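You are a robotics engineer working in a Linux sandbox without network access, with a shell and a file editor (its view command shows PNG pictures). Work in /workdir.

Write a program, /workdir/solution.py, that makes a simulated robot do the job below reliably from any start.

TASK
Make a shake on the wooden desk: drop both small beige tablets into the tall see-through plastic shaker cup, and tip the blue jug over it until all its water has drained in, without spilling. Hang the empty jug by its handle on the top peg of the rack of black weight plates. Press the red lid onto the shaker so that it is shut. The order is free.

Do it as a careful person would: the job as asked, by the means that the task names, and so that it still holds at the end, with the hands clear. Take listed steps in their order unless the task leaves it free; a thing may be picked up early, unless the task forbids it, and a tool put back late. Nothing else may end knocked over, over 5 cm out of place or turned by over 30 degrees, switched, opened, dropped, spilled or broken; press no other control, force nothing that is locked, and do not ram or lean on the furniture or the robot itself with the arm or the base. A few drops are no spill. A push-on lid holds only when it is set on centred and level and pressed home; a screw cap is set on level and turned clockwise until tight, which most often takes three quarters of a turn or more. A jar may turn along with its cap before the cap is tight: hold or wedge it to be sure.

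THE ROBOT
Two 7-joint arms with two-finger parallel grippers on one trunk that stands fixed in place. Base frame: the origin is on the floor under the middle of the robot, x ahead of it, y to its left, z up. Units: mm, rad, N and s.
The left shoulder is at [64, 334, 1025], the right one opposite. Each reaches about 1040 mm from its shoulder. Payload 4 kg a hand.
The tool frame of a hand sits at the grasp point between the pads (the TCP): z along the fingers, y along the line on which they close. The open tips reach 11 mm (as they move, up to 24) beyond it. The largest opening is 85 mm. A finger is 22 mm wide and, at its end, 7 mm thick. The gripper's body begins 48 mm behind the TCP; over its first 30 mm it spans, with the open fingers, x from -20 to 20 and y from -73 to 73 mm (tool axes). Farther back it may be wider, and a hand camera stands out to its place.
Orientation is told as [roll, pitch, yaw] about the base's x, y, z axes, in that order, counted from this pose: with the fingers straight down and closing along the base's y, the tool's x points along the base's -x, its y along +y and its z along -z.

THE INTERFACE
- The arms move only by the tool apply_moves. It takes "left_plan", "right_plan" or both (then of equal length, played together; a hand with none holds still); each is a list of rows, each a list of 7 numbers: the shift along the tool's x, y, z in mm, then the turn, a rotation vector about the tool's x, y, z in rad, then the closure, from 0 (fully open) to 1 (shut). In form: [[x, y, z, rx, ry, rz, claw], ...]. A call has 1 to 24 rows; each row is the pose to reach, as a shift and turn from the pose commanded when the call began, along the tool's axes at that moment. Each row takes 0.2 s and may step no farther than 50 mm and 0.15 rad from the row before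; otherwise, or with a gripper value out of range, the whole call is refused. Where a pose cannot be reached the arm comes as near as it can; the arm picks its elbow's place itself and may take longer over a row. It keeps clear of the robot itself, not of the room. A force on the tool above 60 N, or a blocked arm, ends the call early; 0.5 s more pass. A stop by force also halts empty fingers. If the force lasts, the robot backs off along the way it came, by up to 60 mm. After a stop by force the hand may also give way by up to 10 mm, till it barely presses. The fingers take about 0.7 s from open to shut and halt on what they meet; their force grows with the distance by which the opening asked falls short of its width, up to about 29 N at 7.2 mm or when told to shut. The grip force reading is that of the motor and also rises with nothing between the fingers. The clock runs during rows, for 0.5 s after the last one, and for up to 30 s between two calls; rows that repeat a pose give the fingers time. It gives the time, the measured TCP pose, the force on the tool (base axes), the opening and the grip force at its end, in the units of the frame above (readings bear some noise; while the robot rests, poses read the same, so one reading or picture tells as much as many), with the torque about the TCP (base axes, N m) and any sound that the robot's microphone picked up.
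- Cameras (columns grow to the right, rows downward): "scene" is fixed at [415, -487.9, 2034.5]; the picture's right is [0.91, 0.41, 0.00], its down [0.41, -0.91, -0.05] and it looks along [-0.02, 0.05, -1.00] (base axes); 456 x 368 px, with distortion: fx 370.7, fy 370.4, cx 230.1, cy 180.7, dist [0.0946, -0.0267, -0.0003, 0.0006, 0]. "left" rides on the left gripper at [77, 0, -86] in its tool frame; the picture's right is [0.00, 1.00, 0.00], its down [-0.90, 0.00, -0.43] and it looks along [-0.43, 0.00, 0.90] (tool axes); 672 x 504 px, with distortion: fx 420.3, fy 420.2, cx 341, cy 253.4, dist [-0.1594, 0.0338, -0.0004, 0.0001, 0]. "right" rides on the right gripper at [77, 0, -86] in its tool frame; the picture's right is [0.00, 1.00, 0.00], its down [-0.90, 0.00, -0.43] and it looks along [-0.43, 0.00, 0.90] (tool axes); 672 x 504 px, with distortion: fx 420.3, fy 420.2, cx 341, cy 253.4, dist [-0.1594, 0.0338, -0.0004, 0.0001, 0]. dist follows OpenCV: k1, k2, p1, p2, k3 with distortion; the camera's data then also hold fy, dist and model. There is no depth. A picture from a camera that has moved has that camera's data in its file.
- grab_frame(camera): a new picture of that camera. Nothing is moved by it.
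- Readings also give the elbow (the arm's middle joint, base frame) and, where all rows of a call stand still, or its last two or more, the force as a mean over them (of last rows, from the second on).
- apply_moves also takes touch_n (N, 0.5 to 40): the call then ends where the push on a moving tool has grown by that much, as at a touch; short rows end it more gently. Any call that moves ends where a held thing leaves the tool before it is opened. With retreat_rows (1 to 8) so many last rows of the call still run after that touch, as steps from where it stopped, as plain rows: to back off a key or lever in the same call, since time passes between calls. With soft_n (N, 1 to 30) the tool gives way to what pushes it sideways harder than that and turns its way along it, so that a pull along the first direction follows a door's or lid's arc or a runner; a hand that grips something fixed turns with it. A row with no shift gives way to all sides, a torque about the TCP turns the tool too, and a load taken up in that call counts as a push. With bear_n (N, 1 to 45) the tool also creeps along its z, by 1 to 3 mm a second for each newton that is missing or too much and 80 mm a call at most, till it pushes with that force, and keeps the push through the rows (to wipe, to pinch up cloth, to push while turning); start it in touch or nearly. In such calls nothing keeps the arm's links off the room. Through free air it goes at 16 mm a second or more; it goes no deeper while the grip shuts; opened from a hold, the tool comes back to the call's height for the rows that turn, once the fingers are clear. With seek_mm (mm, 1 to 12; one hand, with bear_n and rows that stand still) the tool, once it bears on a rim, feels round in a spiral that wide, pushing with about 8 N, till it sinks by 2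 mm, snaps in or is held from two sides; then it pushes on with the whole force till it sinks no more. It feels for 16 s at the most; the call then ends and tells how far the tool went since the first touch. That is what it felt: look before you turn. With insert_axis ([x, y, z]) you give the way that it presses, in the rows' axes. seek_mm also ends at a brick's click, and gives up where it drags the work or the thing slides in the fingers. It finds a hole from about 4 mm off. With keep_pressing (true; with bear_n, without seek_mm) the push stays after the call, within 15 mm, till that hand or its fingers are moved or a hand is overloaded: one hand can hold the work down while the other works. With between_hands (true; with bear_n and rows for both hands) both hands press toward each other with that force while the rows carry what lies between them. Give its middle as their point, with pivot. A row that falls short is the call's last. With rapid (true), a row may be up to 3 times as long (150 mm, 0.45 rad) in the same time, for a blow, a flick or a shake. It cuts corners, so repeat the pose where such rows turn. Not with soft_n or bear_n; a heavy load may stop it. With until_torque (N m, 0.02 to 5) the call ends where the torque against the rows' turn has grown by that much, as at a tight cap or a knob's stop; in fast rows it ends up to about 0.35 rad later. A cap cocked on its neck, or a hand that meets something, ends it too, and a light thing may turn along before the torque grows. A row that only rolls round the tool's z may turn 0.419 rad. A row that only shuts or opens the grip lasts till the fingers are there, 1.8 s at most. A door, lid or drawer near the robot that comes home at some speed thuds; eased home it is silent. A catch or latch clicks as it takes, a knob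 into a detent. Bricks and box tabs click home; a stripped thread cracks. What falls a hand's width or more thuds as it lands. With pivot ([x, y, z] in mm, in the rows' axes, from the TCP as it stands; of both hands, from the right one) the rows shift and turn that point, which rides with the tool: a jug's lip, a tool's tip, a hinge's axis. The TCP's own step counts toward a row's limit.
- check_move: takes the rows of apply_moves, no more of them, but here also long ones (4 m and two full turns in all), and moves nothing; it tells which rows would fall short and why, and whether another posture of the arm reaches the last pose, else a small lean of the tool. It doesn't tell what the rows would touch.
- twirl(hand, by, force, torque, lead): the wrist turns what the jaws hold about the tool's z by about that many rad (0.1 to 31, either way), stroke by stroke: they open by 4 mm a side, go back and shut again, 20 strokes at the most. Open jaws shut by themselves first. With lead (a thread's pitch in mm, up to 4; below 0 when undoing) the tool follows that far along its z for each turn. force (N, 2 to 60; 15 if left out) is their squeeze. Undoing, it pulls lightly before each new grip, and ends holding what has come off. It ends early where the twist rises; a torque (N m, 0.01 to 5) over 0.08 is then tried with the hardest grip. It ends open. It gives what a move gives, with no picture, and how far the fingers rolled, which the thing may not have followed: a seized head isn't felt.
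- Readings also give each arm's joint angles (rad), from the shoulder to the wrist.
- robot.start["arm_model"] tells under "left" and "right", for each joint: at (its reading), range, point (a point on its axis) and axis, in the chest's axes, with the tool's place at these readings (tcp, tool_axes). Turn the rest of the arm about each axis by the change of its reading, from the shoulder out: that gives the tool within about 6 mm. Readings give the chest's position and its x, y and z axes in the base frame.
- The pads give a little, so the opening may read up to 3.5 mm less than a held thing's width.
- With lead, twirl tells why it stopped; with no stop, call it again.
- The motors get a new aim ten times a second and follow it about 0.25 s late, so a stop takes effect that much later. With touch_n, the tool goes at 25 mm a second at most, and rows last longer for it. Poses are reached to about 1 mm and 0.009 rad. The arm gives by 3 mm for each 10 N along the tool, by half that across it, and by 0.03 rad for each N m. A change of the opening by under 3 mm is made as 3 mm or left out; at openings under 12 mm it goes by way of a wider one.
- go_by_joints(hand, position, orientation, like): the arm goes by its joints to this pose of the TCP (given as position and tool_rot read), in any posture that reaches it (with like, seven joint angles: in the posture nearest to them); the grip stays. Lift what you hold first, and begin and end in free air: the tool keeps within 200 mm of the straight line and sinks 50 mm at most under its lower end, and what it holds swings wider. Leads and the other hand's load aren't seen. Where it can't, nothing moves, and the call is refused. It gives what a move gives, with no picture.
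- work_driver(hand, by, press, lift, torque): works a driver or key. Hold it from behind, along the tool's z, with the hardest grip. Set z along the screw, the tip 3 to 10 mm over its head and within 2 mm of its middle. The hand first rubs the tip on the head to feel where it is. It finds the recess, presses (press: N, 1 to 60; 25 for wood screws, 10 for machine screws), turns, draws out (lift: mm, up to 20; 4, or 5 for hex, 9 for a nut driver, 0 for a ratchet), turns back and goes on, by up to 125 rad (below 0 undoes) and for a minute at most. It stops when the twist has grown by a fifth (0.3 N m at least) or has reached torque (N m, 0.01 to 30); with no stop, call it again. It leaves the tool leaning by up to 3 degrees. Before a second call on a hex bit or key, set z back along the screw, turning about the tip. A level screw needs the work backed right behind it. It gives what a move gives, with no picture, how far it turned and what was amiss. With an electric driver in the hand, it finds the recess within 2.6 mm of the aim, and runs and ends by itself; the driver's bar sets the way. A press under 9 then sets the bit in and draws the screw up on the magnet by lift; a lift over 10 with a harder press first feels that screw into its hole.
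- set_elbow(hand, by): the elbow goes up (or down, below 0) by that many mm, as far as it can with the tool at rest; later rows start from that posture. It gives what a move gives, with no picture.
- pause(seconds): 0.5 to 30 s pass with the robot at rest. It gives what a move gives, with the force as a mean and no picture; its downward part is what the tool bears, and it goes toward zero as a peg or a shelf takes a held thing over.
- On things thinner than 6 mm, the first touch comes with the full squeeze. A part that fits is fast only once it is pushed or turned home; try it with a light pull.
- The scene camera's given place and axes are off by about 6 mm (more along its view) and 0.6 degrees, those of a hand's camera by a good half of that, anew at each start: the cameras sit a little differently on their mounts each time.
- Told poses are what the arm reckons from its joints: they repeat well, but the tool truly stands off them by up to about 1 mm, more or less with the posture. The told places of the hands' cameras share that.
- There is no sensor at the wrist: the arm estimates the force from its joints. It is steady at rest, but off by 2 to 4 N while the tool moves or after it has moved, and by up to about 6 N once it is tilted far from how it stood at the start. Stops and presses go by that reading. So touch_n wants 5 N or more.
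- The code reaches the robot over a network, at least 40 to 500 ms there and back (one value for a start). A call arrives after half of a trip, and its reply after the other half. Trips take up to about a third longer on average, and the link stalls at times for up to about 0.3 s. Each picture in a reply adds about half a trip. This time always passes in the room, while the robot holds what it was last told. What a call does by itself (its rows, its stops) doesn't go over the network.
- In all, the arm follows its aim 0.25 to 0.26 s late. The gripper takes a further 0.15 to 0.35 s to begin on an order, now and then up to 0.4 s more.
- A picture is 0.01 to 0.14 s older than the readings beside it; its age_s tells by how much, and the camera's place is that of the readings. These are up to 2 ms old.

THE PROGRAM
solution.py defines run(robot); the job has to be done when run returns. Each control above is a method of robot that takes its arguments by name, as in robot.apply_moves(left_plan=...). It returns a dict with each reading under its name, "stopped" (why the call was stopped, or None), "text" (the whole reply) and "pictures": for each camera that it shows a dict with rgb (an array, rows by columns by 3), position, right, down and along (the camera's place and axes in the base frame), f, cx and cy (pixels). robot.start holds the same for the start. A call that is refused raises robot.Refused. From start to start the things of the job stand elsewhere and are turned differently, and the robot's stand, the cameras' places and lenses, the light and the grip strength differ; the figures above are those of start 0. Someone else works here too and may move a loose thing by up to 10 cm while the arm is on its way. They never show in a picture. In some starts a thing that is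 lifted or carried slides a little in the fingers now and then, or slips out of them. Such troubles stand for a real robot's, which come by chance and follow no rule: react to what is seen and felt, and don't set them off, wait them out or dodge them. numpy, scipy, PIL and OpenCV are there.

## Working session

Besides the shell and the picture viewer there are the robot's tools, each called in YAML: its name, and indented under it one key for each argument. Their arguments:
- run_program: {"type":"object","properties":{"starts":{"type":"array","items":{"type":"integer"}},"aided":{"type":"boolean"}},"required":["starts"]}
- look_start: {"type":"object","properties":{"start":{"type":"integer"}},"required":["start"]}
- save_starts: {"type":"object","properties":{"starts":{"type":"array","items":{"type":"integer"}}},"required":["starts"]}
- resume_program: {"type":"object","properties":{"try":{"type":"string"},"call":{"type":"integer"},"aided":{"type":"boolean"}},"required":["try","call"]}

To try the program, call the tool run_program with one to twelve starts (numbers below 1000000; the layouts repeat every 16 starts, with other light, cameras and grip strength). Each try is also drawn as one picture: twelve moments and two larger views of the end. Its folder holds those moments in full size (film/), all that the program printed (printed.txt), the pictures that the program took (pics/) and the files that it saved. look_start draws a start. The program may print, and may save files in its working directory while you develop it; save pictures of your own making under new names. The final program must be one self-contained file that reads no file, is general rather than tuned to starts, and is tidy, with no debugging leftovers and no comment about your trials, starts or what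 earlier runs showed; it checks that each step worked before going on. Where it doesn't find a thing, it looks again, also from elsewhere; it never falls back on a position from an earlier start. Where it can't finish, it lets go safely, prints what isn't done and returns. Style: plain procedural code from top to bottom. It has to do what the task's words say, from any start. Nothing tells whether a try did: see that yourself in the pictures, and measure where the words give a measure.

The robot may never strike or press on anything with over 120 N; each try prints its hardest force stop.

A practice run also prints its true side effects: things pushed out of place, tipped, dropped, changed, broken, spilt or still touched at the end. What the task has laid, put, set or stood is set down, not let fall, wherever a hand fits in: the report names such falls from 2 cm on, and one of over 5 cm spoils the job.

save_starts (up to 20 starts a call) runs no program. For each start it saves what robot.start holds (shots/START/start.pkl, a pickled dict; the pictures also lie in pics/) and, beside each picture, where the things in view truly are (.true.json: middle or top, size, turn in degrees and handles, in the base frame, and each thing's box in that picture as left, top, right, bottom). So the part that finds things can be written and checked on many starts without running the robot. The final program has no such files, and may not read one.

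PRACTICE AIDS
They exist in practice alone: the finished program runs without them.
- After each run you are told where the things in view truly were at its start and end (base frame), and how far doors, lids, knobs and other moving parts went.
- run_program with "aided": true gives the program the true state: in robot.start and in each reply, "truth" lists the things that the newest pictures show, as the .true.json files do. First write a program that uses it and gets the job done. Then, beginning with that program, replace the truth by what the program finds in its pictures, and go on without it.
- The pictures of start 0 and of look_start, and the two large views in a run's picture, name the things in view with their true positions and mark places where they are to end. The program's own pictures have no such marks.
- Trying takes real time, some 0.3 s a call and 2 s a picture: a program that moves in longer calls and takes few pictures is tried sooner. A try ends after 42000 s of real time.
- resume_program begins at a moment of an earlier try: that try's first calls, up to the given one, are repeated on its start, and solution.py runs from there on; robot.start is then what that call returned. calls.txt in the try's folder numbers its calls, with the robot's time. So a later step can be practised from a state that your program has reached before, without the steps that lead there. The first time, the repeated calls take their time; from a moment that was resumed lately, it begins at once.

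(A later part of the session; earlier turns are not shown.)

```bash
cd /workdir; ls runs | tail -20; wc -l dev/src/*.py dev/hooks.py; for s in 48 49 51 52 56 57; do echo "=== $s"; grep -i "water\|trouble\|recover\|slid\|not done" runs/022_start$s/printed.txt | cut -c1-170 | head -30; done
```

```text
011_start0
013_start2
014_start13
014_start2
015_start37
015_start38
015_start39
015_start43
016_start39
017_start39
018_start39
019_start2
020_start2
021_start2
022_start48
022_start49
022_start51
022_start52
022_start56
022_start57
  138 dev/src/a_head.py
   83 dev/src/b_kin.py
  166 dev/src/c_space.py
  105 dev/src/d_plan.py
  178 dev/src/e_move.py
  398 dev/src/f_see.py
  135 dev/src/g_look.py
  214 dev/src/h_ways.py
  381 dev/src/i_steps.py
   80 dev/hooks.py
 1878 total
=== 48
    grip change [-0.6 -0.1 -0. ] [0.3 1.  0.2] tilt 1.1 [0.66] water 0.58
    grip change [-1.3 -0.2  7.4] [0.  4.3 0.1] tilt 4.4 [0.53, 0.71] water 0.54
pour: the jug has slid in the fingers
===== recover [] t=142
    grip change [-0.2 -0.   0.1] [ 0.  -0.6 -0.1] tilt 0.4 [0.73] water 0.54
    grip change [-0.1 -0.   0. ] [ 0.1 -0.   0.1] tilt 0.2 [0.74] water 0.62
    grip change [-0.2 -0.2 -0. ] [0.2 0.8 0.1] tilt 1.0 [0.68] water 0.60
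    grip change [ 0.1 -0.   0. ] [0.1 0.3 0. ] tilt 0.6 [0.66] water 0.58
    grip change [ 0.2 -0.   0. ] [0.1 0.5 0.1] tilt 11.5 [0.65] water 0.55
    grip change [ 0.  0. -0.] [ 0.   0.4 -0.1] tilt 24.6 [0.73] water 0.52
    grip change [-1.7  0.1  0.3] [ 0.1  2.1 -0.2] tilt 35.8 [0.54, 0.59, 0.54, 0.04, 0.67, 0.57, 0.13, 0.59, 0.46, 0.07] water 0.46
    grip change [ 0.1 -0.1  0.1] [ 0.2  0.8 -0.3] tilt 48.3 [0.58] water 0.41
    grip change [-0.5  0.1  0. ] [-0.1 -1.1 -0.1] tilt 61.0 [0.61] water 0.42
    grip change [-0.1 -0.   0.2] [-0.1  0.1  0.4] tilt 74.9 [0.64] water 0.42
    grip change [ 0.6 -0.  -0.3] [0.1 1.  0.1] tilt 94.1 [0.66] water 0.46
    grip change [ 0.1  0.1 -0. ] [-0.2  0.3 -0.3] tilt 109.7 [0.58] water 0.61
    grip change [-0.  0.  0.] [ 0.1 -0.1 -0.2] tilt 122.1 [0.58] water 0.66
    grip change [0.7 0.2 3.7] [-0.4  3.5  0.5] tilt 3.7 [0.53, 0.73] water 0.42
    grip change [-0.2 -0.1  2.4] [-0.4  0.2 -0.1] tilt 0.4 [0.66] water 0.36
    grip change [-0. -0.  0.] [-0.  0.  0.] tilt 0.0 [0.73] water 0.36
    grip change [0.2 0.1 0.1] [-0.3 -0.3 -0.3] tilt 0.5 [0.7] water 0.38
    grip change [-0.1 -0.   0. ] [-0.3 -0.  -0. ] tilt 63.8 [0.74] water 0.48
    grip change [ 0.3 -0.  -0.1] [ 0.2 -0.2  0. ] tilt 63.8 [0.7] water 0.49
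=== 49
    grip change [-0.3  0.1  0. ] [-0.3  0.2 -0.4] tilt 0.3 [0.82] water 0.30
    grip change [ 0. -0. -0.] [-0.1  0.3  0. ] tilt 0.1 [0.93] water 0.30
    grip change [-0.1 -0.   0. ] [-0.   0.  -0.1] tilt 12.0 [0.91] water 0.26
    grip change [-0.1  0.   0.1] [-0.1  0.1 -0. ] tilt 24.8 [0.79] water 0.25
    grip change [-0.1  0.   0. ] [-0.1 -0.   0. ] tilt 38.2 [0.86] water 0.20
    grip change [ 0.  -0.1  0. ] [0.1 0.1 0.1] tilt 48.9 [0.83] water 0.21
    grip change [-0.1  0.1  0. ] [-0.3  0.1  0.1] tilt 59.9 [0.65] water 0.22
    grip change [-0.4  0.1  0.1] [-0.1 -0.  -0.1] tilt 75.2 [0.58] water 0.23
    grip change [ 0.5 -0.1 -0.2] [0.5 0.  0.1] tilt 94.6 [0.64] water 0.30
    grip change [-0.  0. -0.] [ 0.  -0.1 -0.3] tilt 109.9 [0.75] water 0.38
    grip change [ 0.3 -0.  -0.1] [ 0.  -0.1  0.2] tilt 121.9 [0.4, 0.4, 0.28, 0.18, 0.19, 0.05, 0.04, 0.07, 0.03, 0.02, 0.31, 0.16, 0.14, 0.14, 0.09, 0.08, 0.09, 0.1, 0.0
    grip change [1.2 0.3 3.9] [0.8 3.1 0.7] tilt 3.3 [0.7] water 0.23
    grip change [-0.6 -0.   2. ] [ 0.1  0.1 -0.3] tilt 0.1 [0.83] water 0.15
    grip change [-0.1  0.1  0. ] [ 0.3  0.1 -1.1] tilt 0.2 [0.87] water 0.19
    grip change [0.3 0.7 4.6] [ 0.4  0.2 -0.3] tilt 0.3 [0.71] water 0.35
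    grip change [ 0.4 -0.8  4. ] [-1.7 -3.4 -0.1] tilt 60.3 [0.52, 0.68, 0.71, 0.19, 0.19, 0.23, 0.71] water 0.46
hang: the jug has slid in the fingers
===== recover [] t=291
    grip change [-0.1  0.   0.1] [-0.1  0.1  0. ] tilt 0.1 [0.73] water 0.35
    grip change [-0.1 -0.1  0.1] [ 0.1 -0.1  0.1] tilt 0.3 [0.79] water 0.36
    grip change [-0.1  0.3  3.7] [ 0.2  0.1 -0.8] tilt 0.2 [0.67] water 0.31
    grip change [ 1.3 -0.2  9.1] [ -1.2 -13.7   1.4] tilt 52.1 [0.3, 0.35, 0.83] water 0.55
hang: the jug has slid in the fingers
===== recover [] t=343
    grip change [-0.1  0.1  0. ] [-0.1 -0.4 -0.1] tilt 0.4 [0.79] water 0.51
    grip change [ 0. -0. -0.] [ 0. -0.  0.] tilt 0.4 [0.81] water 0.49
    grip change [-6.1  0.5 19.2] [-1.  -1.1 -1.7] tilt 1.9 [0.34, 0.77] water 0.36
hang: the jug has slid in the fingers
===== recover [] t=389
    grip change [-0.2 -0.   0.1] [-0.1  0.3 -0. ] tilt 0.6 [0.8] water 0.29
=== 51
    grip change [ 0.6 -0.  -0.3] [0.5 0.1 0.4] tilt 0.5 [0.67] water 0.60
    grip change [ 0.2 -0.1  0.1] [0.3 0.6 0.2] tilt 0.7 [0.71] water 0.59
    grip change [ 0.2 -0.   0. ] [ 0.2  0.5 -0.2] tilt 11.6 [0.72] water 0.56
    grip change [ 0.2 -0.   0. ] [ 0.2  0.5 -0.1] tilt 24.5 [0.76] water 0.51
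    grip change [ 0.2 -0.1  0. ] [0.1 0.4 0.3] tilt 37.5 [0.71] water 0.51
    grip change [ 0.1 -0.1  0.1] [ 0.2  0.4 -0. ] tilt 48.6 [0.67] water 0.48
    grip change [ 0.1  0.1 -0.1] [-0.2  0.2 -0.3] tilt 59.9 [0.69] water 0.50
    grip change [ 0.  -0.1  0.1] [ 0.2  0.4 -0.3] tilt 74.7 [0.67] water 0.52
    grip change [ 0.1  0.  -0.1] [ 0.1 -0.1  0. ] tilt 95.1 [0.74] water 0.55
    grip change [ 0.1  0.  -0. ] [-0.3  0.1  0.5] tilt 110.1 [0.67] water 0.59
    grip change [0.1 0.  0. ] [-0.   0.2 -0.3] tilt 121.7 [0.71] water 0.58
    grip change [ 0.1 -0.   0. ] [ 0.1  0.1 -0. ] tilt 0.1 [0.71] water 0.49
    grip change [ 0.1 -0.   0. ] [-0.   0.2  0. ] tilt 0.5 [0.72] water 0.45
    grip change [0. 0. 0.] [-0.   0.1 -0. ] tilt 0.1 [0.71] water 0.46
    grip change [ 1.   0.5 -0.3] [ 0.4  0.3 -0.1] tilt 0.4 [0.73] water 0.53
    grip change [-0.2  0.2 -0.2] [0.3 0.3 0.3] tilt 64.5 [0.78] water 0.53
    grip change [ 0.   0.1 -0.2] [0.1 0.  0. ] tilt 63.9 [0.76] water 0.55
=== 52
    grip change [ 0.2 -0.1 -0.2] [-0.2  0.3  0.4] tilt 0.4 [0.68] water 0.59
    grip change [ 0.1 -0.   0. ] [0.2 0.4 0.1] tilt 0.4 [0.7] water 0.58
    grip change [ 0.2 -0.1  0.1] [0.2 0.7 0.2] tilt 10.9 [0.67] water 0.55
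    grip change [ 0.2 -0.   0.1] [ 0.   0.3 -0. ] tilt 24.7 [0.64] water 0.51
    grip change [-0.1 -0.1  0. ] [0.3 0.1 0.3] tilt 37.8 [0.68] water 0.50
    grip change [-0.   0.  -0.1] [ 0.1  0.1 -0.2] tilt 49.1 [0.68] water 0.49
    grip change [ 0.  -0.1  0.1] [-0.2 -0.3  0.1] tilt 60.5 [0.67] water 0.52
    grip change [-0.2 -0.   0.1] [ 0.5  0.1 -0.1] tilt 74.9 [0.67] water 0.51
    grip change [ 0.2 -0.  -0. ] [ 0.3  0.3 -0. ] tilt 94.5 [0.82] water 0.47
    grip change [ 0. -0. -0.] [0.1 0.1 0.1] tilt 109.9 [0.72] water 0.55
    grip change [ 0. -0. -0.] [ 0.2  0.1 -0. ] tilt 121.7 [0.71] water 0.57
    grip change [-0. -0. -0.] [ 0.1 -0.  -0.1] tilt 0.1 [0.75] water 0.44
    grip change [-2.6 -0.   5.3] [-0.1  0.3  1.3] tilt 0.6 [0.36, 0.74] water 0.41
    grip change [-0. -0.  0.] [-0.1 -0.   0.2] tilt 0.1 [0.77] water 0.37
    grip change [ 0.9  0.2 -0.2] [ 0.1 -0.1 -0. ] tilt 0.2 [0.67] water 0.43
    grip change [-0.2  0.2 -0.6] [0.  0.4 0.3] tilt 64.5 [0.73] water 0.52
    grip change [ 0.2  0.1 -0.5] [ 0.2 -0.   0.1] tilt 64.0 [0.71] water 0.55
=== 56
    grip change [-0.6  0.1 -0. ] [0.  0.5 0.2] tilt 0.5 [0.7] water 0.58
    grip change [0. 0. 0.] [-0.1  0.2 -0.1] tilt 0.4 [0.65] water 0.58
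    grip change [-0.  0.  0.] [-0.1 -0.   0.1] tilt 12.0 [0.68] water 0.55
    grip change [ 0.  0. -0.] [-0.1  0.   0. ] tilt 24.8 [0.71] water 0.49
    grip change [-0. -0.  0.] [-0.1 -0.   0.2] tilt 38.0 [0.71] water 0.44
    grip change [-0.  0.  0.] [-0.   0.   0.1] tilt 49.0 [0.74] water 0.40
    grip change [ 0. -0.  0.] [ 0.1  0.1 -0. ] tilt 60.0 [0.71] water 0.35
    grip change [-0.2  0.   0. ] [-0.2 -0.3  0.1] tilt 75.2 [0.79] water 0.27
    grip change [0. 0. 0.] [-0.1  0.1  0. ] tilt 94.9 [0.77] water 0.51
    grip change [-0.  0. -0.] [-0.  0. -0.] tilt 109.8 [0.73] water 0.52
    grip change [-0.  -0.   0.1] [ 0.  0. -0.] tilt 122.2 [0.7] water 0.49
    grip change [ 0.1 -0.  -0. ] [-0.   0.1 -0. ] tilt 0.2 [0.7] water 0.44
    grip change [ 0. -0.  0.] [ 0.2  0.1 -0. ] tilt 0.1 [0.65] water 0.34
    grip change [-0.  0. -0.] [ 0.  -0.  -0.1] tilt 0.1 [0.68] water 0.46
    grip change [-0.1  0.1  0. ] [-0.4 -0.1 -0.4] tilt 0.7 [0.75] water 0.33
    grip change [-0.1 -0.   0.1] [-0.   0.1  0. ] tilt 64.1 [0.77] water 0.47
    grip change [-0. -0. -0.] [-0.1 -0.  -0. ] tilt 63.9 [0.76] water 0.43
=== 57
    grip change [ 0.2 -0.4  0.4] [-0.1  0.3 -0.1] tilt 0.3 [0.72] water 0.60
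    grip change [ 0.3 -0.1  0.1] [-0.   0.9  0.2] tilt 1.0 [0.76] water 0.60
    grip change [ 0. -0.  0.] [0.  0.1 0.1] tilt 11.8 [0.69] water 0.58
    grip change [-0. -0. -0.] [0.1 0.  0.1] tilt 25.1 [0.71] water 0.58
    grip change [ 0.  -0.   0.1] [-0.1  0.   0.1] tilt 38.0 [0.66] water 0.56
    grip change [-0.1  0.  -0.1] [0.3 0.2 0. ] tilt 48.5 [0.76] water 0.56
    grip change [ 0.  -0.1  0. ] [0.1 0.  0.1] tilt 59.9 [0.73] water 0.56
    grip change [-0. -0.  0.] [ 0.1 -0.   0. ] tilt 75.1 [0.77] water 0.52
    grip change [-0.  -0.   0.1] [ 0.6  0.4 -0.1] tilt 94.4 [0.78] water 0.55
    grip change [ 0.1 -0.1 -0.1] [0.1 0.1 0. ] tilt 110.0 [0.67] water 0.62
    grip change [-0. -0.  0.] [ 0.3  0.  -0.1] tilt 121.9 [0.68] water 0.60
    grip change [-0. -0. -0.] [-0.   0.   0.1] tilt 0.2 [0.68] water 0.41
    grip change [-0.  0.  0.] [-0.2 -0.   0.3] tilt 0.2 [0.7] water 0.42
    grip change [-0.  0.  0.] [-0.1 -0.1  0.1] tilt 0.3 [0.74] water 0.48
    grip change [0.8 0.1 0.4] [-0.  -0.1 -0.4] tilt 0.5 [0.77] water 0.39
    grip change [ 0.2  0.1 -0.6] [-0.1  0.   0.1] tilt 63.8 [0.76] water 0.54
    grip change [-0.2 -0.   0.4] [-0.1 -0.1 -0.1] tilt 63.9 [0.74] water 0.51
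```

```bash
cd /workdir; cat dev/src/i_steps.py
```

```text
# ---------------------------------------------------------------- taking up and setting down

def holds(hand, name):
    return abs(opening_now(hand) - WIDTHS[kind_of(name)][0]) < 8 and STATE["reading"][hand + "_grip_force"] > 0.7


def close_on(robot, name, plan):
    """From the last look to the grip. Where that fails, the hand comes back open."""
    hand, grip, (_, opening, squeeze) = plan["hand"], plan["grip"], WIDTHS[kind_of(name)]
    start, target = WORLD[name] @ grip @ inverse(plan["way"][1]) @ plan["way"][:2]
    STATE["closure"][hand] = 1 - opening / 85
    move(robot, hand, [start], 10)
    for back in (35, 0):
        if not (glide(robot, hand, [target @ shift(0, 0, -back)], 8, touch_n=8) and in_place(look(robot, hand), name)):
            break
    else:
        fingers(robot, hand, squeeze)
        if holds(hand, name):
            STATE["held"][hand], STATE["planned grip"] = (name, grip), grip
            STATE["standing"].remove(name)
            return True
        fingers(robot, hand, opening)
    move(robot, hand, [start], 10)
    return False


def take(robot, name, plans_for):
    """Go to a thing, look at it from close by and grip it. Where it is not as it was, plan anew."""
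    for _ in range(5):
        search(robot, [name, "cup"])
        plans, planned = plans_for(), WORLD[name]
        if not plans:
            STATE["missed"].add(name)
        plan = first_of(plans, f"take the {name}")
        hand = plan["hand"]
        begin(robot, plan)
        seen = name in refresh(look(robot, hand))
        if seen and apart(planned, WORLD[name]) < 12 and abs(wrap(heading(planned) - heading(WORLD[name]))) < 0.15:
            if close_on(robot, name, plan):
                return plan
            seen = name in refresh(look(robot, hand))
        withdraw(robot, hand)
        if not seen:
            del WORLD[name]
        STATE["doubt"] += 0.7
    raise Trouble(f"the {name} could not be gripped")


def let_go(robot, hand):
    name, grip = STATE["held"].pop(hand)
    WORLD[name] = tool_now(hand) @ inverse(grip)
    fingers(robot, hand, WIDTHS[kind_of(name)][1])


def set_down(robot, hand, place):
    """Lower the load from just over a place until the desk bears it, and leave it there."""
    name, grip = STATE["held"][hand]
    for height in (35, 20):
        move(robot, hand, [raised(place, height) @ grip], 10, 0.05)
        if name not in TABLETS:
            grip = firm_grip(look(robot, hand))
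    if glide(robot, hand, [raised(place, 6) @ grip], 4, touch_n=7):
        glide(robot, hand, [raised(place, -8) @ grip], 1.2, touch_n=6)
    if spot(tool_now(hand) @ inverse(grip))[2] > DESK_HEIGHT + 9:
        move(robot, hand, [raised(place, 35) @ grip], 10, 0.05)
        raise Trouble(f"something lies where the {name} was to stand")
    let_go(robot, hand)
    STATE["standing"].add(name)
    WORLD[name] = place
    move(robot, hand, [STATE["aim"][hand] @ BACK_OFF], 10)
    refresh(look(robot, hand))


def put_down(robot, hand, places, costs):
    name, grip = STATE["held"][hand]
    STATE["planned grip"] = grip
    plan = bring(robot, hand, *standing_way(name, grip, places), costs, f"set the {name} down")
    set_down(robot, hand, places[plan["index"]])


def carry_jug(robot, plan, count):
    """Lift the jug that was just gripped, see how it hangs, and follow so many keys of the plan."""
    hand, keys = plan["hand"], plan["way"][2:] @ inverse(plan["grip"])
    move(robot, hand, [raised(STATE["aim"][hand], 20)], 6)
    move(robot, hand, keys[:count] @ firm_grip(look(robot, hand)), *GENTLY)
    return keys


def take_jug(robot, plans_for, stand_plans):
    """Take up the jug for its next step. Where it stands badly for that, it is first stood otherwise."""
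    for _ in range(4):
        search(robot, ["jug", "cup"])
        if plans_for():
            break
        stands = free_places("jug")
        costs = rated_stands(stands, stand_plans)
        plan = take(robot, "jug", lambda: shift_plans(stands, costs))
        set_down(robot, plan["hand"], carry_jug(robot, plan, 4)[4])
    return take(robot, "jug", plans_for)


def sight_cup(robot, hand):
    """See the shaker past the load, if need be from farther back. Tells how far it was moved."""
    planned = WORLD["cup"]
    if "cup" in refresh(look(robot, hand)):
        return apart(planned, WORLD["cup"])
    withdraw(robot, hand)
    if "cup" in refresh(look(robot, hand)):
        return np.inf
    STATE["missed"].add("cup")
    raise Trouble("the shaker is not where it was")


def over_cup(robot, hand, way_for, aim):
    """Bring the load over the shaker, as that stands now. Returns the rest of the way."""
    for _ in range(4):
        planned = WORLD["cup"]
        plan = bring(robot, hand, *way_for(), aim)
        if sight_cup(robot, hand) < 12:
            return dict(plan, way=shift(*(spot(WORLD["cup"]) - spot(planned))) @ plan["way"])
        STATE["doubt"] += 0.7
    raise Trouble("the shaker does not stay in place")


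# ---------------------------------------------------------------- the steps of the job

def drop_tablet(robot, name):
    def mind_tablet():
        if not holds(hand, name):
            raise Trouble("it slipped out of the fingers")

    plan = take(robot, name, lambda: tablet_plans(name))
    hand = plan["hand"]
    move(robot, hand, [STATE["aim"][hand] @ inverse(plan["way"][1]) @ plan["way"][0]], 15)
    mind_tablet()
    back, above, over = over_cup(robot, hand, lambda: drop_way(plan["grip"]), "the shaker")["way"]
    mind_tablet()
    move(robot, hand, [above], 15)
    move(robot, hand, [over], 8, touch_n=8)
    mind_tablet()
    let_go(robot, hand)
    del WORLD[name]
    move(robot, hand, [above, back], 15)
    STATE["standing"].add(name)
    if name in refresh(look(robot, hand)) and apart(WORLD[name], WORLD["cup"]) < 110:
        raise Trouble("it lies beside the shaker")
    STATE["standing"].remove(name)
    WORLD.pop(name, None)
    return True


def tilt_of(hand):
    return np.arccos(min((tool_now(hand) @ inverse(STATE["held"][hand][1]))[2, 2], 1)) / DEG


def tip(robot, hand, bearing):
    """Tip the jug stage by stage, each time minding how it now sits in the fingers, and right it again.
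    Returns the tilt at which it was left to drain."""
    less = np.array([0, 4, 8, 12])
    try:
        for stage in POUR_STAGES[1:, 0]:
            view, planned = look(robot, hand), WORLD["cup"]
            grip = firm_grip(view)
            if stage < 40 and "cup" in refresh(view) and apart(planned, WORLD["cup"]) > 10:
                raise Trouble("the shaker was moved")
            goals = pouring(bearing, stage - less) @ grip
            for plan in best_ways([goals], [laden("jug", "cup")], grip, 3.0 * less, [hand], True):
                move(robot, hand, plan["way"], 10, 0.035)
        robot.pause(seconds=2.5)
        measure_grip(look(robot, hand))
        return tilt_of(hand)
    finally:
        if holds(hand, "jug"):
            tilts = [tilt for tilt in POUR_STAGES[::-1, 0] if tilt < tilt_of(hand) - 3] or [0]
            glide(robot, hand, raised(pouring(bearing, np.array(tilts)), 10) @ STATE["held"][hand][1], *GENTLY)


def pour(robot):
    plan = take_jug(robot, lambda: pour_plans(WORLD["jug"][None], WIDEST_SWING),
                    lambda stands: pour_plans(stands, 0.5, 60))
    hand = plan["hand"]
    bearing = heading(carry_jug(robot, plan, 3)[2])
    for _ in range(3):
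        if sight_cup(robot, hand) < 12:
            break
        grip, swing = STATE["held"][hand][1], np.arange(-180, 181, 15) * DEG
        jug = STATE["aim"][hand] @ inverse(grip)
        way = first_of(best_ways(*pour_way(jug, grip, swing), grip, 0.0, [hand], True), "the shaker")["way"]
        move(robot, hand, way[:3], *GENTLY)
        bearing = heading(way[2] @ inverse(grip))
    else:
        raise Trouble("the shaker does not stay in place")
    if tip(robot, hand, bearing) < DRAINING_TILT:
        raise Trouble("the jug could not be tipped far enough")
    grip = measure_grip(look(robot, hand))
    STATE["done"].add("pour")
    stands = free_places("jug")
    reached = best_ways(*standing_way("jug", grip, stands), grip, 0.0, [hand], wanted=len(stands))
    stands = stands[[plan["index"] for plan in reached]]
    put_down(robot, hand, stands, rated_stands(stands, lambda stands: hang_plans(stands, 100)))
    return True


def thread(robot, hand, attitude, depth):
    """Slide the handle over the peg and lower it till the peg bears it. Where it meets something on
    the way, or nothing below, it is drawn off again."""
    for distance in (-25, -15):
        view = look(robot, hand)
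        grip = firm_grip(view)
        rack, share = fit(view, "peg", WORLD["rack"], (3, 1.5, 1.5, 0, 0, 0), covers=past_load(view)["covers"])
        if share > 0.45:
            WORLD["rack"] = rack
        move(robot, hand, [hanging(*attitude, distance) @ grip], 8, 0.05)
    hung = hanging(*attitude, depth) @ grip
    if glide(robot, hand, [hung], 4, touch_n=7):
        if not glide(robot, hand, [raised(hung, -16)], 0.8, touch_n=5) and holds(hand, "jug"):
            return True
        glide(robot, hand, [hung], 4)
    glide(robot, hand, [hanging(*attitude, -45) @ grip], 6)
    return False


def hang(robot):
    plan = take_jug(robot, lambda: hang_plans(WORLD["jug"][None]), lambda stands: hang_plans(stands, 100))
    hand = plan["hand"]
    carry_jug(robot, plan, 1)
    choices, costs = hang_choices()
    plan = bring(robot, hand, *hang_way(STATE["held"][hand][1], choices), costs, "the peg")
    *attitude, depth = choices[plan["index"]]
    if not any(thread(robot, hand, attitude, depth) for _ in range(3)):
        raise Trouble("the handle did not go onto the peg")
    let_go(robot, hand)
    move(robot, hand, [STATE["aim"][hand] @ BACK_OFF], 8)
    jug, share = fit(look(robot, hand), "jug", WORLD["jug"], (4, 4, 4, 4, 10, 4), (30, 15, 6, 3))
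    along, *across = carried(inverse(WORLD["rack"]) @ jug, [JUG_HOLE])[0]
    return share > 0.3 and along > 0 and np.hypot(*across) < 20


def press_lid(robot, hand):
    """Set the lid on centred and level, press it and ease off. Where it has not snapped home, it is lifted off."""
    grip, angles = measure_grip(look(robot, hand)), np.arange(0, 360, 15) * DEG
    plan = over_cup(robot, hand, lambda: (*closing_way(grip, angles), 0.0), "the shaker")
    seat = raised(WORLD["cup"], CUP_HEIGHT) @ turn("z", angles[plan["index"]])
    for height in (30, 10):
        grip = measure_grip(look(robot, hand))
        move(robot, hand, [raised(seat, height) @ grip], 8, 0.04)
    STATE["heard"] = ""
    if not glide(robot, hand, [raised(seat, -8) @ grip], 1.0, touch_n=6):
        down = -STATE["aim"][hand][2, :3]
        for force, rows in ((45, 12), (2, 10)):
            send(robot, hand, np.array([STATE["aim"][hand]] * rows), bear_n=force, insert_axis=down.tolist())
    if "snap" in STATE["heard"]:
        return True
    glide(robot, hand, [raised(seat, 60) @ grip], 6)
    STATE["doubt"] += 2
    return False


def close_shaker(robot):
    hand = take(robot, "lid", lid_plans)["hand"]
    move(robot, hand, [raised(STATE["aim"][hand], 80)], 15)
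    if not any(press_lid(robot, hand) for _ in range(3)):
        raise Trouble("the lid did not snap home")
    let_go(robot, hand)
    glide(robot, hand, [raised(STATE["aim"][hand], 70)], 10)
    return fit(look(robot, hand), "lid", raised(WORLD["cup"], CUP_HEIGHT), (4, 4, 2, 0, 0, 0), (20, 8, 3))[1] > 0.3


def recover(robot):
    """After a mishap: note what was lost, set down what is still held, and draw the hands back."""
    for hand in HANDS:
        for _ in range(3):
            name, grip = STATE["held"].get(hand, (None, None))
            if name and not holds(hand, name):
                let_go(robot, hand)
                STATE["standing"].add(name)
                STATE["missed"].add(name)
            elif name:
                load = STATE["aim"][hand] @ inverse(grip)
                places = np.array([on_desk(WORLD[name]), *free_places(name)])
                try:
                    put_down(robot, hand, places, apart(places, load) / 100 + np.abs(wrap(heading(places) - heading(load))))
                except Trouble as trouble:
                    print(trouble)
                    STATE["doubt"] += 2
                    withdraw(robot, hand)
        if not resting(hand):
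            withdraw(robot, hand)
    while STATE["missed"]:
        WORLD.pop(STATE["missed"].pop(), None)


def find_rack_closely(robot, views):
    """A close view that shows the plates on the top peg."""
    for distance in (260, 330, 290, 400):
        guess = WORLD["rack"] = find_rack(views)
        views = views + [look_at(robot, carried(guess, [(70, 0, 0)])[0], distance, 50, views[3:], heading(guess) + np.pi)]
        WORLD["rack"], share = fit(views[-1], "plates", guess, (15, 15, 0, 0, 0, 0), (35, 15, 6, 3), placed(guess, PEG))
        if share > 0.4:
            return views[-1]
    raise Trouble("cannot find the rack")


def survey(robot):
    """Find the desk, the rack and the things of the job."""
    pictures = robot.start["pictures"]
    views = [view_of(pictures["scene"])] + [taken(hand, pictures[hand]) for hand in HANDS]
    WORLD["desk"] = find_desk(views)
    rack_view, near = find_rack_closely(robot, views), [look_at_desk(robot, -200, -100)]
    for x in (-480, -100, -350):
        near = [corrected(view) for view in near + [look_at_desk(robot, x, -100, near[1:])]]
        before, WORLD["desk"] = WORLD["desk"], find_desk(near)
        if apart(before, WORLD["desk"]) < 60:
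            break
    else:
        raise Trouble("cannot find the desk's corner")
    guess = shift(*spot(WORLD["rack"])) @ turn("z", heading(WORLD["desk"]))
    WORLD["rack"] = fit(corrected(rack_view), "plates", guess, (6, 6, 0, 0, 0, 0), covers=placed(guess, PEG))[0]
    for view in near:
        refresh(view)
    try:
        search(robot, STATE["standing"], near)
    except Trouble as trouble:
        print(trouble)


def prepare(robot):
    learn_arms(robot.start)
    WORLD.clear()
    STATE.clear()
    STATE.update(reading=robot.start, heard="", held={}, done=set(), missed=set(), doubt=0.0,
                 standing={"cup", "jug", "lid", *TABLETS}, chance=np.random.default_rng(0))
    STATE["aim"] = {hand: tool_now(hand) for hand in HANDS}
    STATE["mount"] = {hand: inverse(tool_now(hand)) @ view_of(robot.start["pictures"][hand])["pose"] for hand in HANDS}
    STATE["closure"] = {hand: 0.0 for hand in HANDS}
    STATE["offset"] = {hand: (0.35, np.eye(4)) for hand in HANDS}
    STATE["brightest"] = {hand: 0.0 for hand in HANDS}


def attempt(robot, name, step, *arguments):
    """Carry out a step that is still to do. After a mishap it is tried again, a few times."""
    for tries in range(6):
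        if name in STATE["done"] or STATE["held"]:
            return
        STATE["doubt"] = max(tries - 1, 0)
        try:
            if step(robot, *arguments):
                STATE["done"].add(name)
            return
        except Trouble as trouble:
            print(f"{name}: {trouble}")
            recover(robot)


def make_shake(robot):
    """A tablet that the jug keeps the hand from is left till the jug is gone."""
    survey(robot)
    for name in TABLETS:
        if name in WORLD and "cup" in WORLD and tablet_plans(name):
            attempt(robot, name, drop_tablet, name)
    attempt(robot, "pour", pour)
    if "pour" in STATE["done"]:
        attempt(robot, "hang", hang)
    for name in TABLETS:
        attempt(robot, name, drop_tablet, name)
    if STATE["done"] >= {"pour", *TABLETS}:
        attempt(robot, "lid", close_shaker)
    for hand in HANDS:
        rest(robot, hand)


def run(robot):
    prepare(robot)
    try:
        make_shake(robot)
    except (Trouble, robot.Refused) as trouble:
        print(trouble)
        recover(robot)
    for name, words in JOB.items():
        if name not in STATE["done"]:
            print(f"not done: {words}")
```

```bash
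cd /workdir; cat dev/src/a_head.py dev/src/b_kin.py dev/src/c_space.py
```

```text
"""Make a shake: pour the jug into the shaker, hang the jug up, drop both tablets in, press the lid on.

Lengths are in mm and poses are 4 x 4 matrices in the base frame. The program finds the desk, the rack
and the loose things in its pictures, and chooses hand, grip and posture for each step by testing many
candidates against the arms' reach and a model of the furniture.
"""
import itertools

import cv2
import numpy as np
from scipy.optimize import least_squares
from scipy.sparse.csgraph import dijkstra
from scipy.spatial.transform import Rotation

HANDS = ("right", "left")
TABLETS = ("tablet 1", "tablet 2")
JOB = {"tablet 1": "dropping the first tablet in", "tablet 2": "dropping the second tablet in",
       "pour": "pouring the water in", "hang": "hanging the jug up", "lid": "pressing the lid on"}
DEG = np.pi / 180

# Shapes. Each thing's frame stands in the middle of its foot; the jug's x points to its handle.
CUP_RADIUS, CUP_HEIGHT = 37.0, 150.0
TABLET_RADIUS, TABLET_HEIGHT = 15.0, 16.0
LID_RADIUS, LID_HEIGHT, KNOB_RADIUS, KNOB_TOP = 39.5, 14.0, 15.5, 32.0
JUG_LIP = np.array([-38.0, 0.0, 100.0])
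JUG_HOLE = np.array([49.5, 0.0, 65.0])
HANDLE_PATH = np.array([(29, 85), (40.1, 87.8), (52.1, 88.1), (63.5, 82.6), (70, 73.1), (71.7, 63.4), (67.5, 52.6),
                        (59.9, 41.9), (49.5, 32.6), (34.8, 26.5)])
PEG_RADIUS, PEG_FREE, PLATE_RADIUS = 12.5, 110.0, 65.0
DESK_HEIGHT, DESK_THICKNESS, PEG_HEIGHT = 780.0, 30.0, 1119.5
CAMERA_PLACE = np.array([77.0, 0.0, -86.0])

# The part of the desk that is searched, in the desk's frame.
MAP_STEP = 1.25
MAP_X, MAP_Y = np.arange(-800, 40, MAP_STEP), np.arange(-370, 60, MAP_STEP)

ARM = {}      # each arm's dimensions and joint ranges
STATE = {}    # the newest readings, the commanded poses and what the hands hold
WORLD = {}    # the poses of the things found so far


class Trouble(Exception):
    """A step did not work."""


# ---------------------------------------------------------------- geometry

def unit(v):
    v = np.asarray(v, float)
    return v / np.linalg.norm(v, axis=-1, keepdims=True)


def wrap(angle):
    return (angle + np.pi) % (2 * np.pi) - np.pi


def grid(*axes):
    """All combinations of the given values, as one flat array for each."""
    return [g.ravel() for g in np.meshgrid(*axes, indexing="ij")]


def turn(axis, angle):
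    """Poses turned about x, y or z."""
    k = "xyz".index(axis)
    i, j = (k + 1) % 3, (k + 2) % 3
    pose = np.zeros(np.shape(angle) + (4, 4))
    pose[..., k, k] = pose[..., 3, 3] = 1
    pose[..., i, i] = pose[..., j, j] = np.cos(angle)
    pose[..., j, i] = np.sin(angle)
    pose[..., i, j] = -pose[..., j, i]
    return pose


def shift(x, y, z):
    """Poses shifted along the axes."""
    place = np.stack(np.broadcast_arrays(x, y, z), -1)
    pose = np.zeros(place.shape[:-1] + (4, 4)) + np.eye(4)
    pose[..., :3, 3] = place
    return pose


def pose_of(place, rotvec=(0, 0, 0)):
    pose = shift(*place)
    pose[:3, :3] = Rotation.from_rotvec(rotvec).as_matrix()
    return pose


def rotvec_of(pose):
    flat = Rotation.from_matrix(pose[..., :3, :3].reshape(-1, 3, 3)).as_rotvec()
    return flat.reshape(pose.shape[:-2] + (3,))


def inverse(pose):
    return np.linalg.inv(pose)


def carried(pose, points):
    """Points of a pose's own frame, in the outer frame."""
    return np.asarray(points, float) @ np.swapaxes(pose[..., :3, :3], -1, -2) + pose[..., None, :3, 3]


def spot(pose):
    return pose[..., :3, 3]


def heading(pose):
    return np.arctan2(pose[..., 1, 0], pose[..., 0, 0])


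def apart(first, second):
    return np.linalg.norm(spot(first) - spot(second), axis=-1)


def raised(pose, height):
    return shift(0, 0, height) @ pose


def between(first, last, step, swing):
    """Evenly spaced poses after the first up to the last, along a new leading axis."""
    change = inverse(first) @ last
    move, twist = spot(change), rotvec_of(change)
    count = max(1, int(np.ceil(max(np.linalg.norm(move, axis=-1).max() / step,
                                   np.linalg.norm(twist, axis=-1).max() / swing))))
    share = (np.arange(1, count + 1) / count).reshape((-1,) + (1,) * move.ndim)
    parts = shift(*np.moveaxis(share * move, -1, 0))
    parts[..., :3, :3] = Rotation.from_rotvec((share * twist).reshape(-1, 3)).as_matrix().reshape(
        parts.shape[:-2] + (3, 3))
    return first @ parts


DOWN = np.diag([-1.0, 1.0, -1.0, 1.0])


def leaning(side, lean):
    """Tool poses that point down while the wrist leans toward a side, with the camera on top."""
    return turn("z", side) @ turn("y", lean) @ DOWN


# ---------------------------------------------------------------- the arms' kinematics

def learn_arms(start):
    """Unbend each arm's model to read off its link lengths."""
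    for hand in HANDS:
        model = start["arm_model"][hand]
        pose, points, signs = np.eye(4), [], []
        for angle, point, axis in zip(model["at"], np.array(model["point"]), unit(model["axis"])):
            points.append(carried(pose, [point])[0])
            signs.append(np.sign((pose[:3, :3] @ axis).sum()))
            pose = pose @ pose_of(point, -angle * axis) @ shift(*-point)
        tool = np.eye(4)
        tool[:3, :3] = np.round(pose[:3, :3] @ np.transpose(model["tool_axes"]))
        ARM[hand] = {
            "shoulder": np.add(start["chest position"], [points[0][0], points[0][1], points[1][2]]),
            "upper": np.array([0, points[2][1] - points[0][1], points[3][2] - points[1][2]]),
            "fore": np.array([0, points[5][1] - points[2][1], points[5][2] - points[3][2]]),
            "hand": carried(pose, [model["tcp"]])[0, 2] - points[5][2],
            "tool": tool, "signs": np.array(signs), "range": np.transpose(model["range"])}


def forward(hand, joints):
    """The tool's pose, a point on each joint's axis and each axis."""
    arm = ARM[hand]
    angles = np.moveaxis(joints * arm["signs"], -1, 0)
    links = list(itertools.accumulate((turn(a, angle)[..., :3, :3] for a, angle in zip("zyzyzyz", angles)),
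                                      np.matmul))
    elbow = arm["shoulder"] + links[1] @ arm["upper"]
    wrist = elbow + links[3] @ arm["fore"]
    tool = shift(*np.moveaxis(wrist + links[6][..., 2] * arm["hand"], -1, 0))
    tool[..., :3, :3] = links[6] @ arm["tool"][:3, :3]
    points = np.stack([arm["shoulder"] + 0 * elbow] * 2 + [elbow] * 2 + [wrist] * 3, -2)
    axes = np.stack([link[..., 2 - j % 2] * arm["signs"][j] for j, link in enumerate(links)], -2)
    return tool, points, axes


def wrist_of(hand, tool):
    """The wrist's place, counted from the shoulder."""
    return spot(tool) - tool[..., :3, 2] * ARM[hand]["hand"] - ARM[hand]["shoulder"]


def joint_slack(hand, joints):
    """How far a posture is from its nearest joint limit."""
    low, high = ARM[hand]["range"]
    return np.minimum(joints - low, high - joints).min(-1)


def postures(hand, tool):
    """Many postures for each tool pose; those out of reach hold NaN."""
    arm = ARM[hand]
    (_, a, upper), (_, b, fore) = arm["upper"], arm["fore"]
    t3, bend = grid(np.linspace(-2.4, 2.4, 17), [1, -1])
    wrist = wrist_of(hand, tool)[..., None, :]
    along, across = 2 * upper * fore, 2 * a * fore * np.sin(t3)
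    rest = (wrist ** 2).sum(-1) - a * a - b * b - upper ** 2 - fore ** 2 - 2 * a * b * np.cos(t3)
    with np.errstate(invalid="ignore"):
        t4 = np.arctan2(across, along) + np.arccos(rest / np.hypot(along, across))
        vx = fore * np.sin(t4) * np.cos(t3) - b * np.sin(t3)
        vy = fore * np.sin(t4) * np.sin(t3) + b * np.cos(t3) + a
        out = np.sqrt(wrist[..., 0] ** 2 + wrist[..., 1] ** 2 - vy ** 2)
    t1 = np.arctan2(wrist[..., 1], wrist[..., 0]) - np.arctan2(vy, out)
    t2 = np.arctan2(out, wrist[..., 2]) - np.arctan2(vx, upper + fore * np.cos(t4))
    t3 = t3 + 0 * t1
    forearm = turn("z", t1) @ turn("y", t2) @ turn("z", t3) @ turn("y", t4)
    m = np.swapaxes(forearm, -1, -2)[..., :3, :3] @ (tool @ arm["tool"].T)[..., None, :3, :3]
    t5 = np.arctan2(bend * m[..., 1, 2], bend * m[..., 0, 2])
    t6 = bend * np.arccos(np.clip(m[..., 2, 2], -1, 1))
    t7 = np.arctan2(bend * m[..., 2, 1], -bend * m[..., 2, 0])
    return wrap(np.stack([t1, t2, t3, t4, t5, t6, t7], -1) * arm["signs"])


def track(hand, joints, tool):
    """The posture at a nearby pose, reached with the least motion, and how far it falls short."""
    for _ in range(3):
        now, points, axes = forward(hand, joints)
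        slope = np.concatenate([np.cross(axes, spot(now)[..., None, :] - points) / 300, axes], -1)
        error = np.concatenate([(spot(tool) - spot(now)) / 300,
                                np.cross(now[..., :3, :3], tool[..., :3, :3], axis=-2).sum(-1) / 2], -1)
        normal = np.swapaxes(slope, -1, -2) @ slope + 1e-4 * np.eye(6)
        joints = joints + (slope @ np.linalg.solve(normal, error[..., None]))[..., 0]
    return joints, 300 * np.linalg.norm(error, axis=-1)


# ---------------------------------------------------------------- free space

def block(name, frame, xs, ys, zs):
    sizes = np.array([xs, ys, zs], float)
    return name, frame @ shift(*sizes.mean(1)), (sizes[:, 1] - sizes[:, 0]) / 2, 0.0


def drum(name, frame, radius, low, high):
    return name, frame @ shift(0, 0, (low + high) / 2), np.array([0, 0, (high - low) / 2]), radius


def solids(without=()):
    """Everything that stands in the arms' way. The desk's frame lies on its front corner by the wall,
    with x toward the wall and y off the desk; the rack's lies at the top peg's tip, with x along it."""
    base = np.eye(4)
    found = [block("robot", base, (-100, 160), (-430, 430), (0, 745)),
             drum("robot", shift(-30, 0, 0), 35, 700, 2000)]
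    if "desk" in WORLD:
        desk = WORLD["desk"]
        found += [block("desk", desk, (-2000, 0), (-800, 0), (-800, 0)),
                  block("wall", desk, (15, 400), (-800, 1500), (-800, 1500)),
                  block("wall", desk, (-15, 400), (50, 700), (550, 1500)),
                  block("booth", desk, (-468, -50), (-800, -192), (0, 32)),
                  block("booth", desk, (-180, -70), (-240, -205), (0, 48)),
                  block("booth", desk, (-468, -50), (-800, -243), (0, 333)),
                  block("clutter", desk, (-2000, -468), (-800, -300), (0, 200)),
                  block("clutter", desk, (-2000, -800), (-800, -15), (0, 100)),
                  block("clutter", desk, (-2000, -960), (-800, 0), (0, 230)),
                  drum("clutter", desk @ shift(-667, -82, 0), 58, 0, 18),
                  block("shelf", desk, (-2000, 0), (-800, -450), (560, 900))]
        if "rack" not in WORLD:
            found.append(block("rack", desk, (-270, 0), (150, 1000), (-800, 490)))
        if not all(name in WORLD for name in ("cup", "jug")):
            found.append(block("unknown", desk, (-1000, 0), (-300, 10), (0, CUP_HEIGHT)))
    if "rack" in WORLD:
        rack = WORLD["rack"]
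        along = rack @ turn("y", np.pi / 2)
        found += [drum("peg", along, PEG_RADIUS, 0, PEG_FREE),
                  drum("rack", along, PLATE_RADIUS + 3, PEG_FREE, 150),
                  block("rack", rack, (148, 202), (-27, 27), (-1200, 135)),
                  block("rack", rack, (-2, 150), (-15, 15), (-1200, -205)),
                  block("rack", rack, (95, 150), (-85, 85), (-1200, -138)),
                  block("rack", rack, (50, 150), (-120, 120), (-1200, -340))]
    if "cup" in WORLD:
        found.append(drum("cup", WORLD["cup"], CUP_RADIUS + 1, 0, CUP_HEIGHT))
    if "lid" in WORLD:
        found += [drum("lid", WORLD["lid"], LID_RADIUS, 0, LID_HEIGHT),
                  drum("lid", WORLD["lid"], KNOB_RADIUS, 0, KNOB_TOP)]
    if "jug" in WORLD:
        found += [drum("jug", WORLD["jug"], 38, 0, 100), block("jug", WORLD["jug"], (0, 76), (-6, 6), (24, 92))]
    found += [drum(name, WORLD[name], TABLET_RADIUS, 0, TABLET_HEIGHT) for name in TABLETS if name in WORLD]
    return [solid for solid in found if solid[0] not in without]


def gap(points, radii, bodies, far=80.0):
    """The least distance from each set of balls to the solids."""
    least = np.full(points.shape[:-2], far)
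    if least.size == 0:
        return least
    cloud = points.reshape(-1, 3).T.astype(np.float32)
    middle = (cloud.max(1) + cloud.min(1)) / 2
    spread = cloud.max(1) - middle
    for _, frame, half, radius in bodies:
        back = inverse(frame).astype(np.float32)
        away = np.abs(carried(back, [middle])[0]) - np.abs(back[:3, :3]) @ spread - half - [radius, radius, 0]
        if away.max() > far + radii.max():
            continue
        local = np.abs(back[:3, :3] @ cloud + back[:3, 3:]) - half.astype(np.float32)[:, None]
        local = np.maximum(local, 0)
        side = np.maximum(np.sqrt(local[0] ** 2 + local[1] ** 2) - np.float32(radius), 0)
        distance = np.sqrt(side ** 2 + local[2] ** 2).reshape(points.shape[:-1])
        least = np.minimum(least, (distance - radii).min(-1))
    return least


def fingertip(opening):
    """How far the fingers' ends reach beyond the TCP."""
    return np.sqrt(57.0 ** 2 - (opening / 2 - 5.5) ** 2) - 33


def hand_balls(opening):
    """Balls (x, y, z, radius) in the tool's frame that cover the pads, and the rest of the hand."""
    y, tip = opening / 2, fingertip(opening)
    corners = list(itertools.product((-1, 1), (-1, 1)))
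    pads = [(4 * i, (y + 6) * j, tip - back, 8) for i, j in corners for back in (7, 20, 33)]
    rest = [(7 * i, out * j, z, 13) for i, j in corners
            for out, z in ((y + 18, tip - 52), (y / 2 + 39, tip - 72), (60, tip - 96))]
    rest += [(0, 18 * j, -70, 22) for j in (-1, 1)] + [(82, 7 * j, -97, 19) for j in (-1, 1)]
    rest += [(-32, 0, -100, 25)] + [(58, 30 * j, -156, 20) for j in (-1, 0, 1)]
    rest += [(0, 0, z, 44) for z in (-105, -145, -190, -235)] + [(0, 0, -275, 52), (0, 0, -310, 62)]
    return np.array(pads, float), np.array(rest, float)


def ring(radius, z, size, count=6):
    return [(radius * np.cos(a), radius * np.sin(a), z, size) for a in np.arange(count) * 2 * np.pi / count]


LOAD_BALLS = {
    "jug": np.array([(0, 0, 39, 39), (0, 0, 70, 32), (50, 0, 82, 11), (65, 0, 67, 11), (57, 0, 45, 11),
                     (-30, 0, 92, 9)] + ring(19, 10, 11) + ring(24, 92, 9)),
    "lid": np.array(ring(31, 7, 9, 12) + [(0, 0, 17, 17)]),
    "tablet": np.array(ring(8, 8, 9)),
}


def arm_balls(hand, joints):
    """Balls that cover the upper arm and the forearm."""
    points = forward(hand, joints)[1]
    share = np.linspace(0.2, 1, 5)[:, None]
    shoulder, elbow, wrist = points[..., :1, :], points[..., 2:3, :], points[..., 4:5, :]
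    balls = np.concatenate([shoulder + share * (elbow - shoulder), elbow + share * (wrist - elbow)], -2)
    return balls, np.array([58, 52, 52, 58, 70, 58, 50, 46, 50, 62], float)


def kind_of(name):
    return "tablet" if name in TABLETS else name


def other_of(hand):
    return HANDS[1 - HANDS.index(hand)]


def robot_gap(hand, points, radii, other_joints):
    """The least distance from each set of balls to the other arm."""
    other = other_of(hand)
    balls, sizes = arm_balls(other, other_joints)
    tool = forward(other, other_joints)[0]
    balls = np.vstack([balls, carried(tool, [(0, 0, -30), (25, 0, -110), (15, 0, -190)]),
                       ARM[other]["shoulder"] - [(0, 0, 0), (0, 0, 100), (0, 0, 200)]])
    sizes = np.concatenate([sizes, [80, 85, 70, 70, 60, 60]])
    square = (points ** 2).sum(-1)[..., None] - 2 * points @ balls.T + (balls ** 2).sum(-1)
    return (np.sqrt(np.maximum(square, 0)) - sizes - radii[:, None]).min((-1, -2))


def leg(opening=85.0, load=None, without=(), touching=()):
    """What holds on a stretch of a way: the opening, the thing held, the solids that do not count
    at all, and those that the pads and the thing held may touch."""
    return {"opening": opening, "load": load, "without": [load, *without], "touching": touching}


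def hand_gap(hand, tool, grip, stretch):
    """How clear the hand and its load are. The grip is the tool's pose in the load's frame."""
    pads, rest = hand_balls(stretch["opening"])
    column = drum("robot", shift(*ARM[hand]["shoulder"]), 85, -300, 70)
    bodies = solids(stretch["without"]) + [column]
    untouched = [solid for solid in bodies if solid[0] not in stretch["touching"]]
    least = np.minimum(gap(carried(tool, rest[:, :3]), rest[:, 3], bodies),
                       gap(carried(tool, pads[:, :3]), pads[:, 3], untouched))
    if stretch["load"]:
        balls = LOAD_BALLS[kind_of(stretch["load"])]
        least = np.minimum(least, gap(carried(tool @ inverse(grip), balls[:, :3]), balls[:, 3], untouched))
    return least


def arm_gap(hand, joints, stretch, other_joints):
    """How clear the arm is of the room, of its own hand and of the other arm."""
    balls, sizes = arm_balls(hand, joints)
    room = gap(balls, sizes, solids(stretch["without"]))
    reach = 90 if stretch["load"] == "jug" else 0
    fist = carried(forward(hand, joints)[0], [(0, 0, reach / 2), (0, 0, -30), (25, 0, -110), (15, 0, -190)])
    own = np.linalg.norm(fist[..., :3, None, :] - balls[..., None, :4, :], axis=-1).min((-1, -2)) - 140
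    sizes = np.concatenate([sizes, [reach, 80, 85, 70]])
    other = robot_gap(hand, np.concatenate([balls, fist], -2), sizes, other_joints) - 10
    return np.minimum(np.minimum(room, own), other)
```

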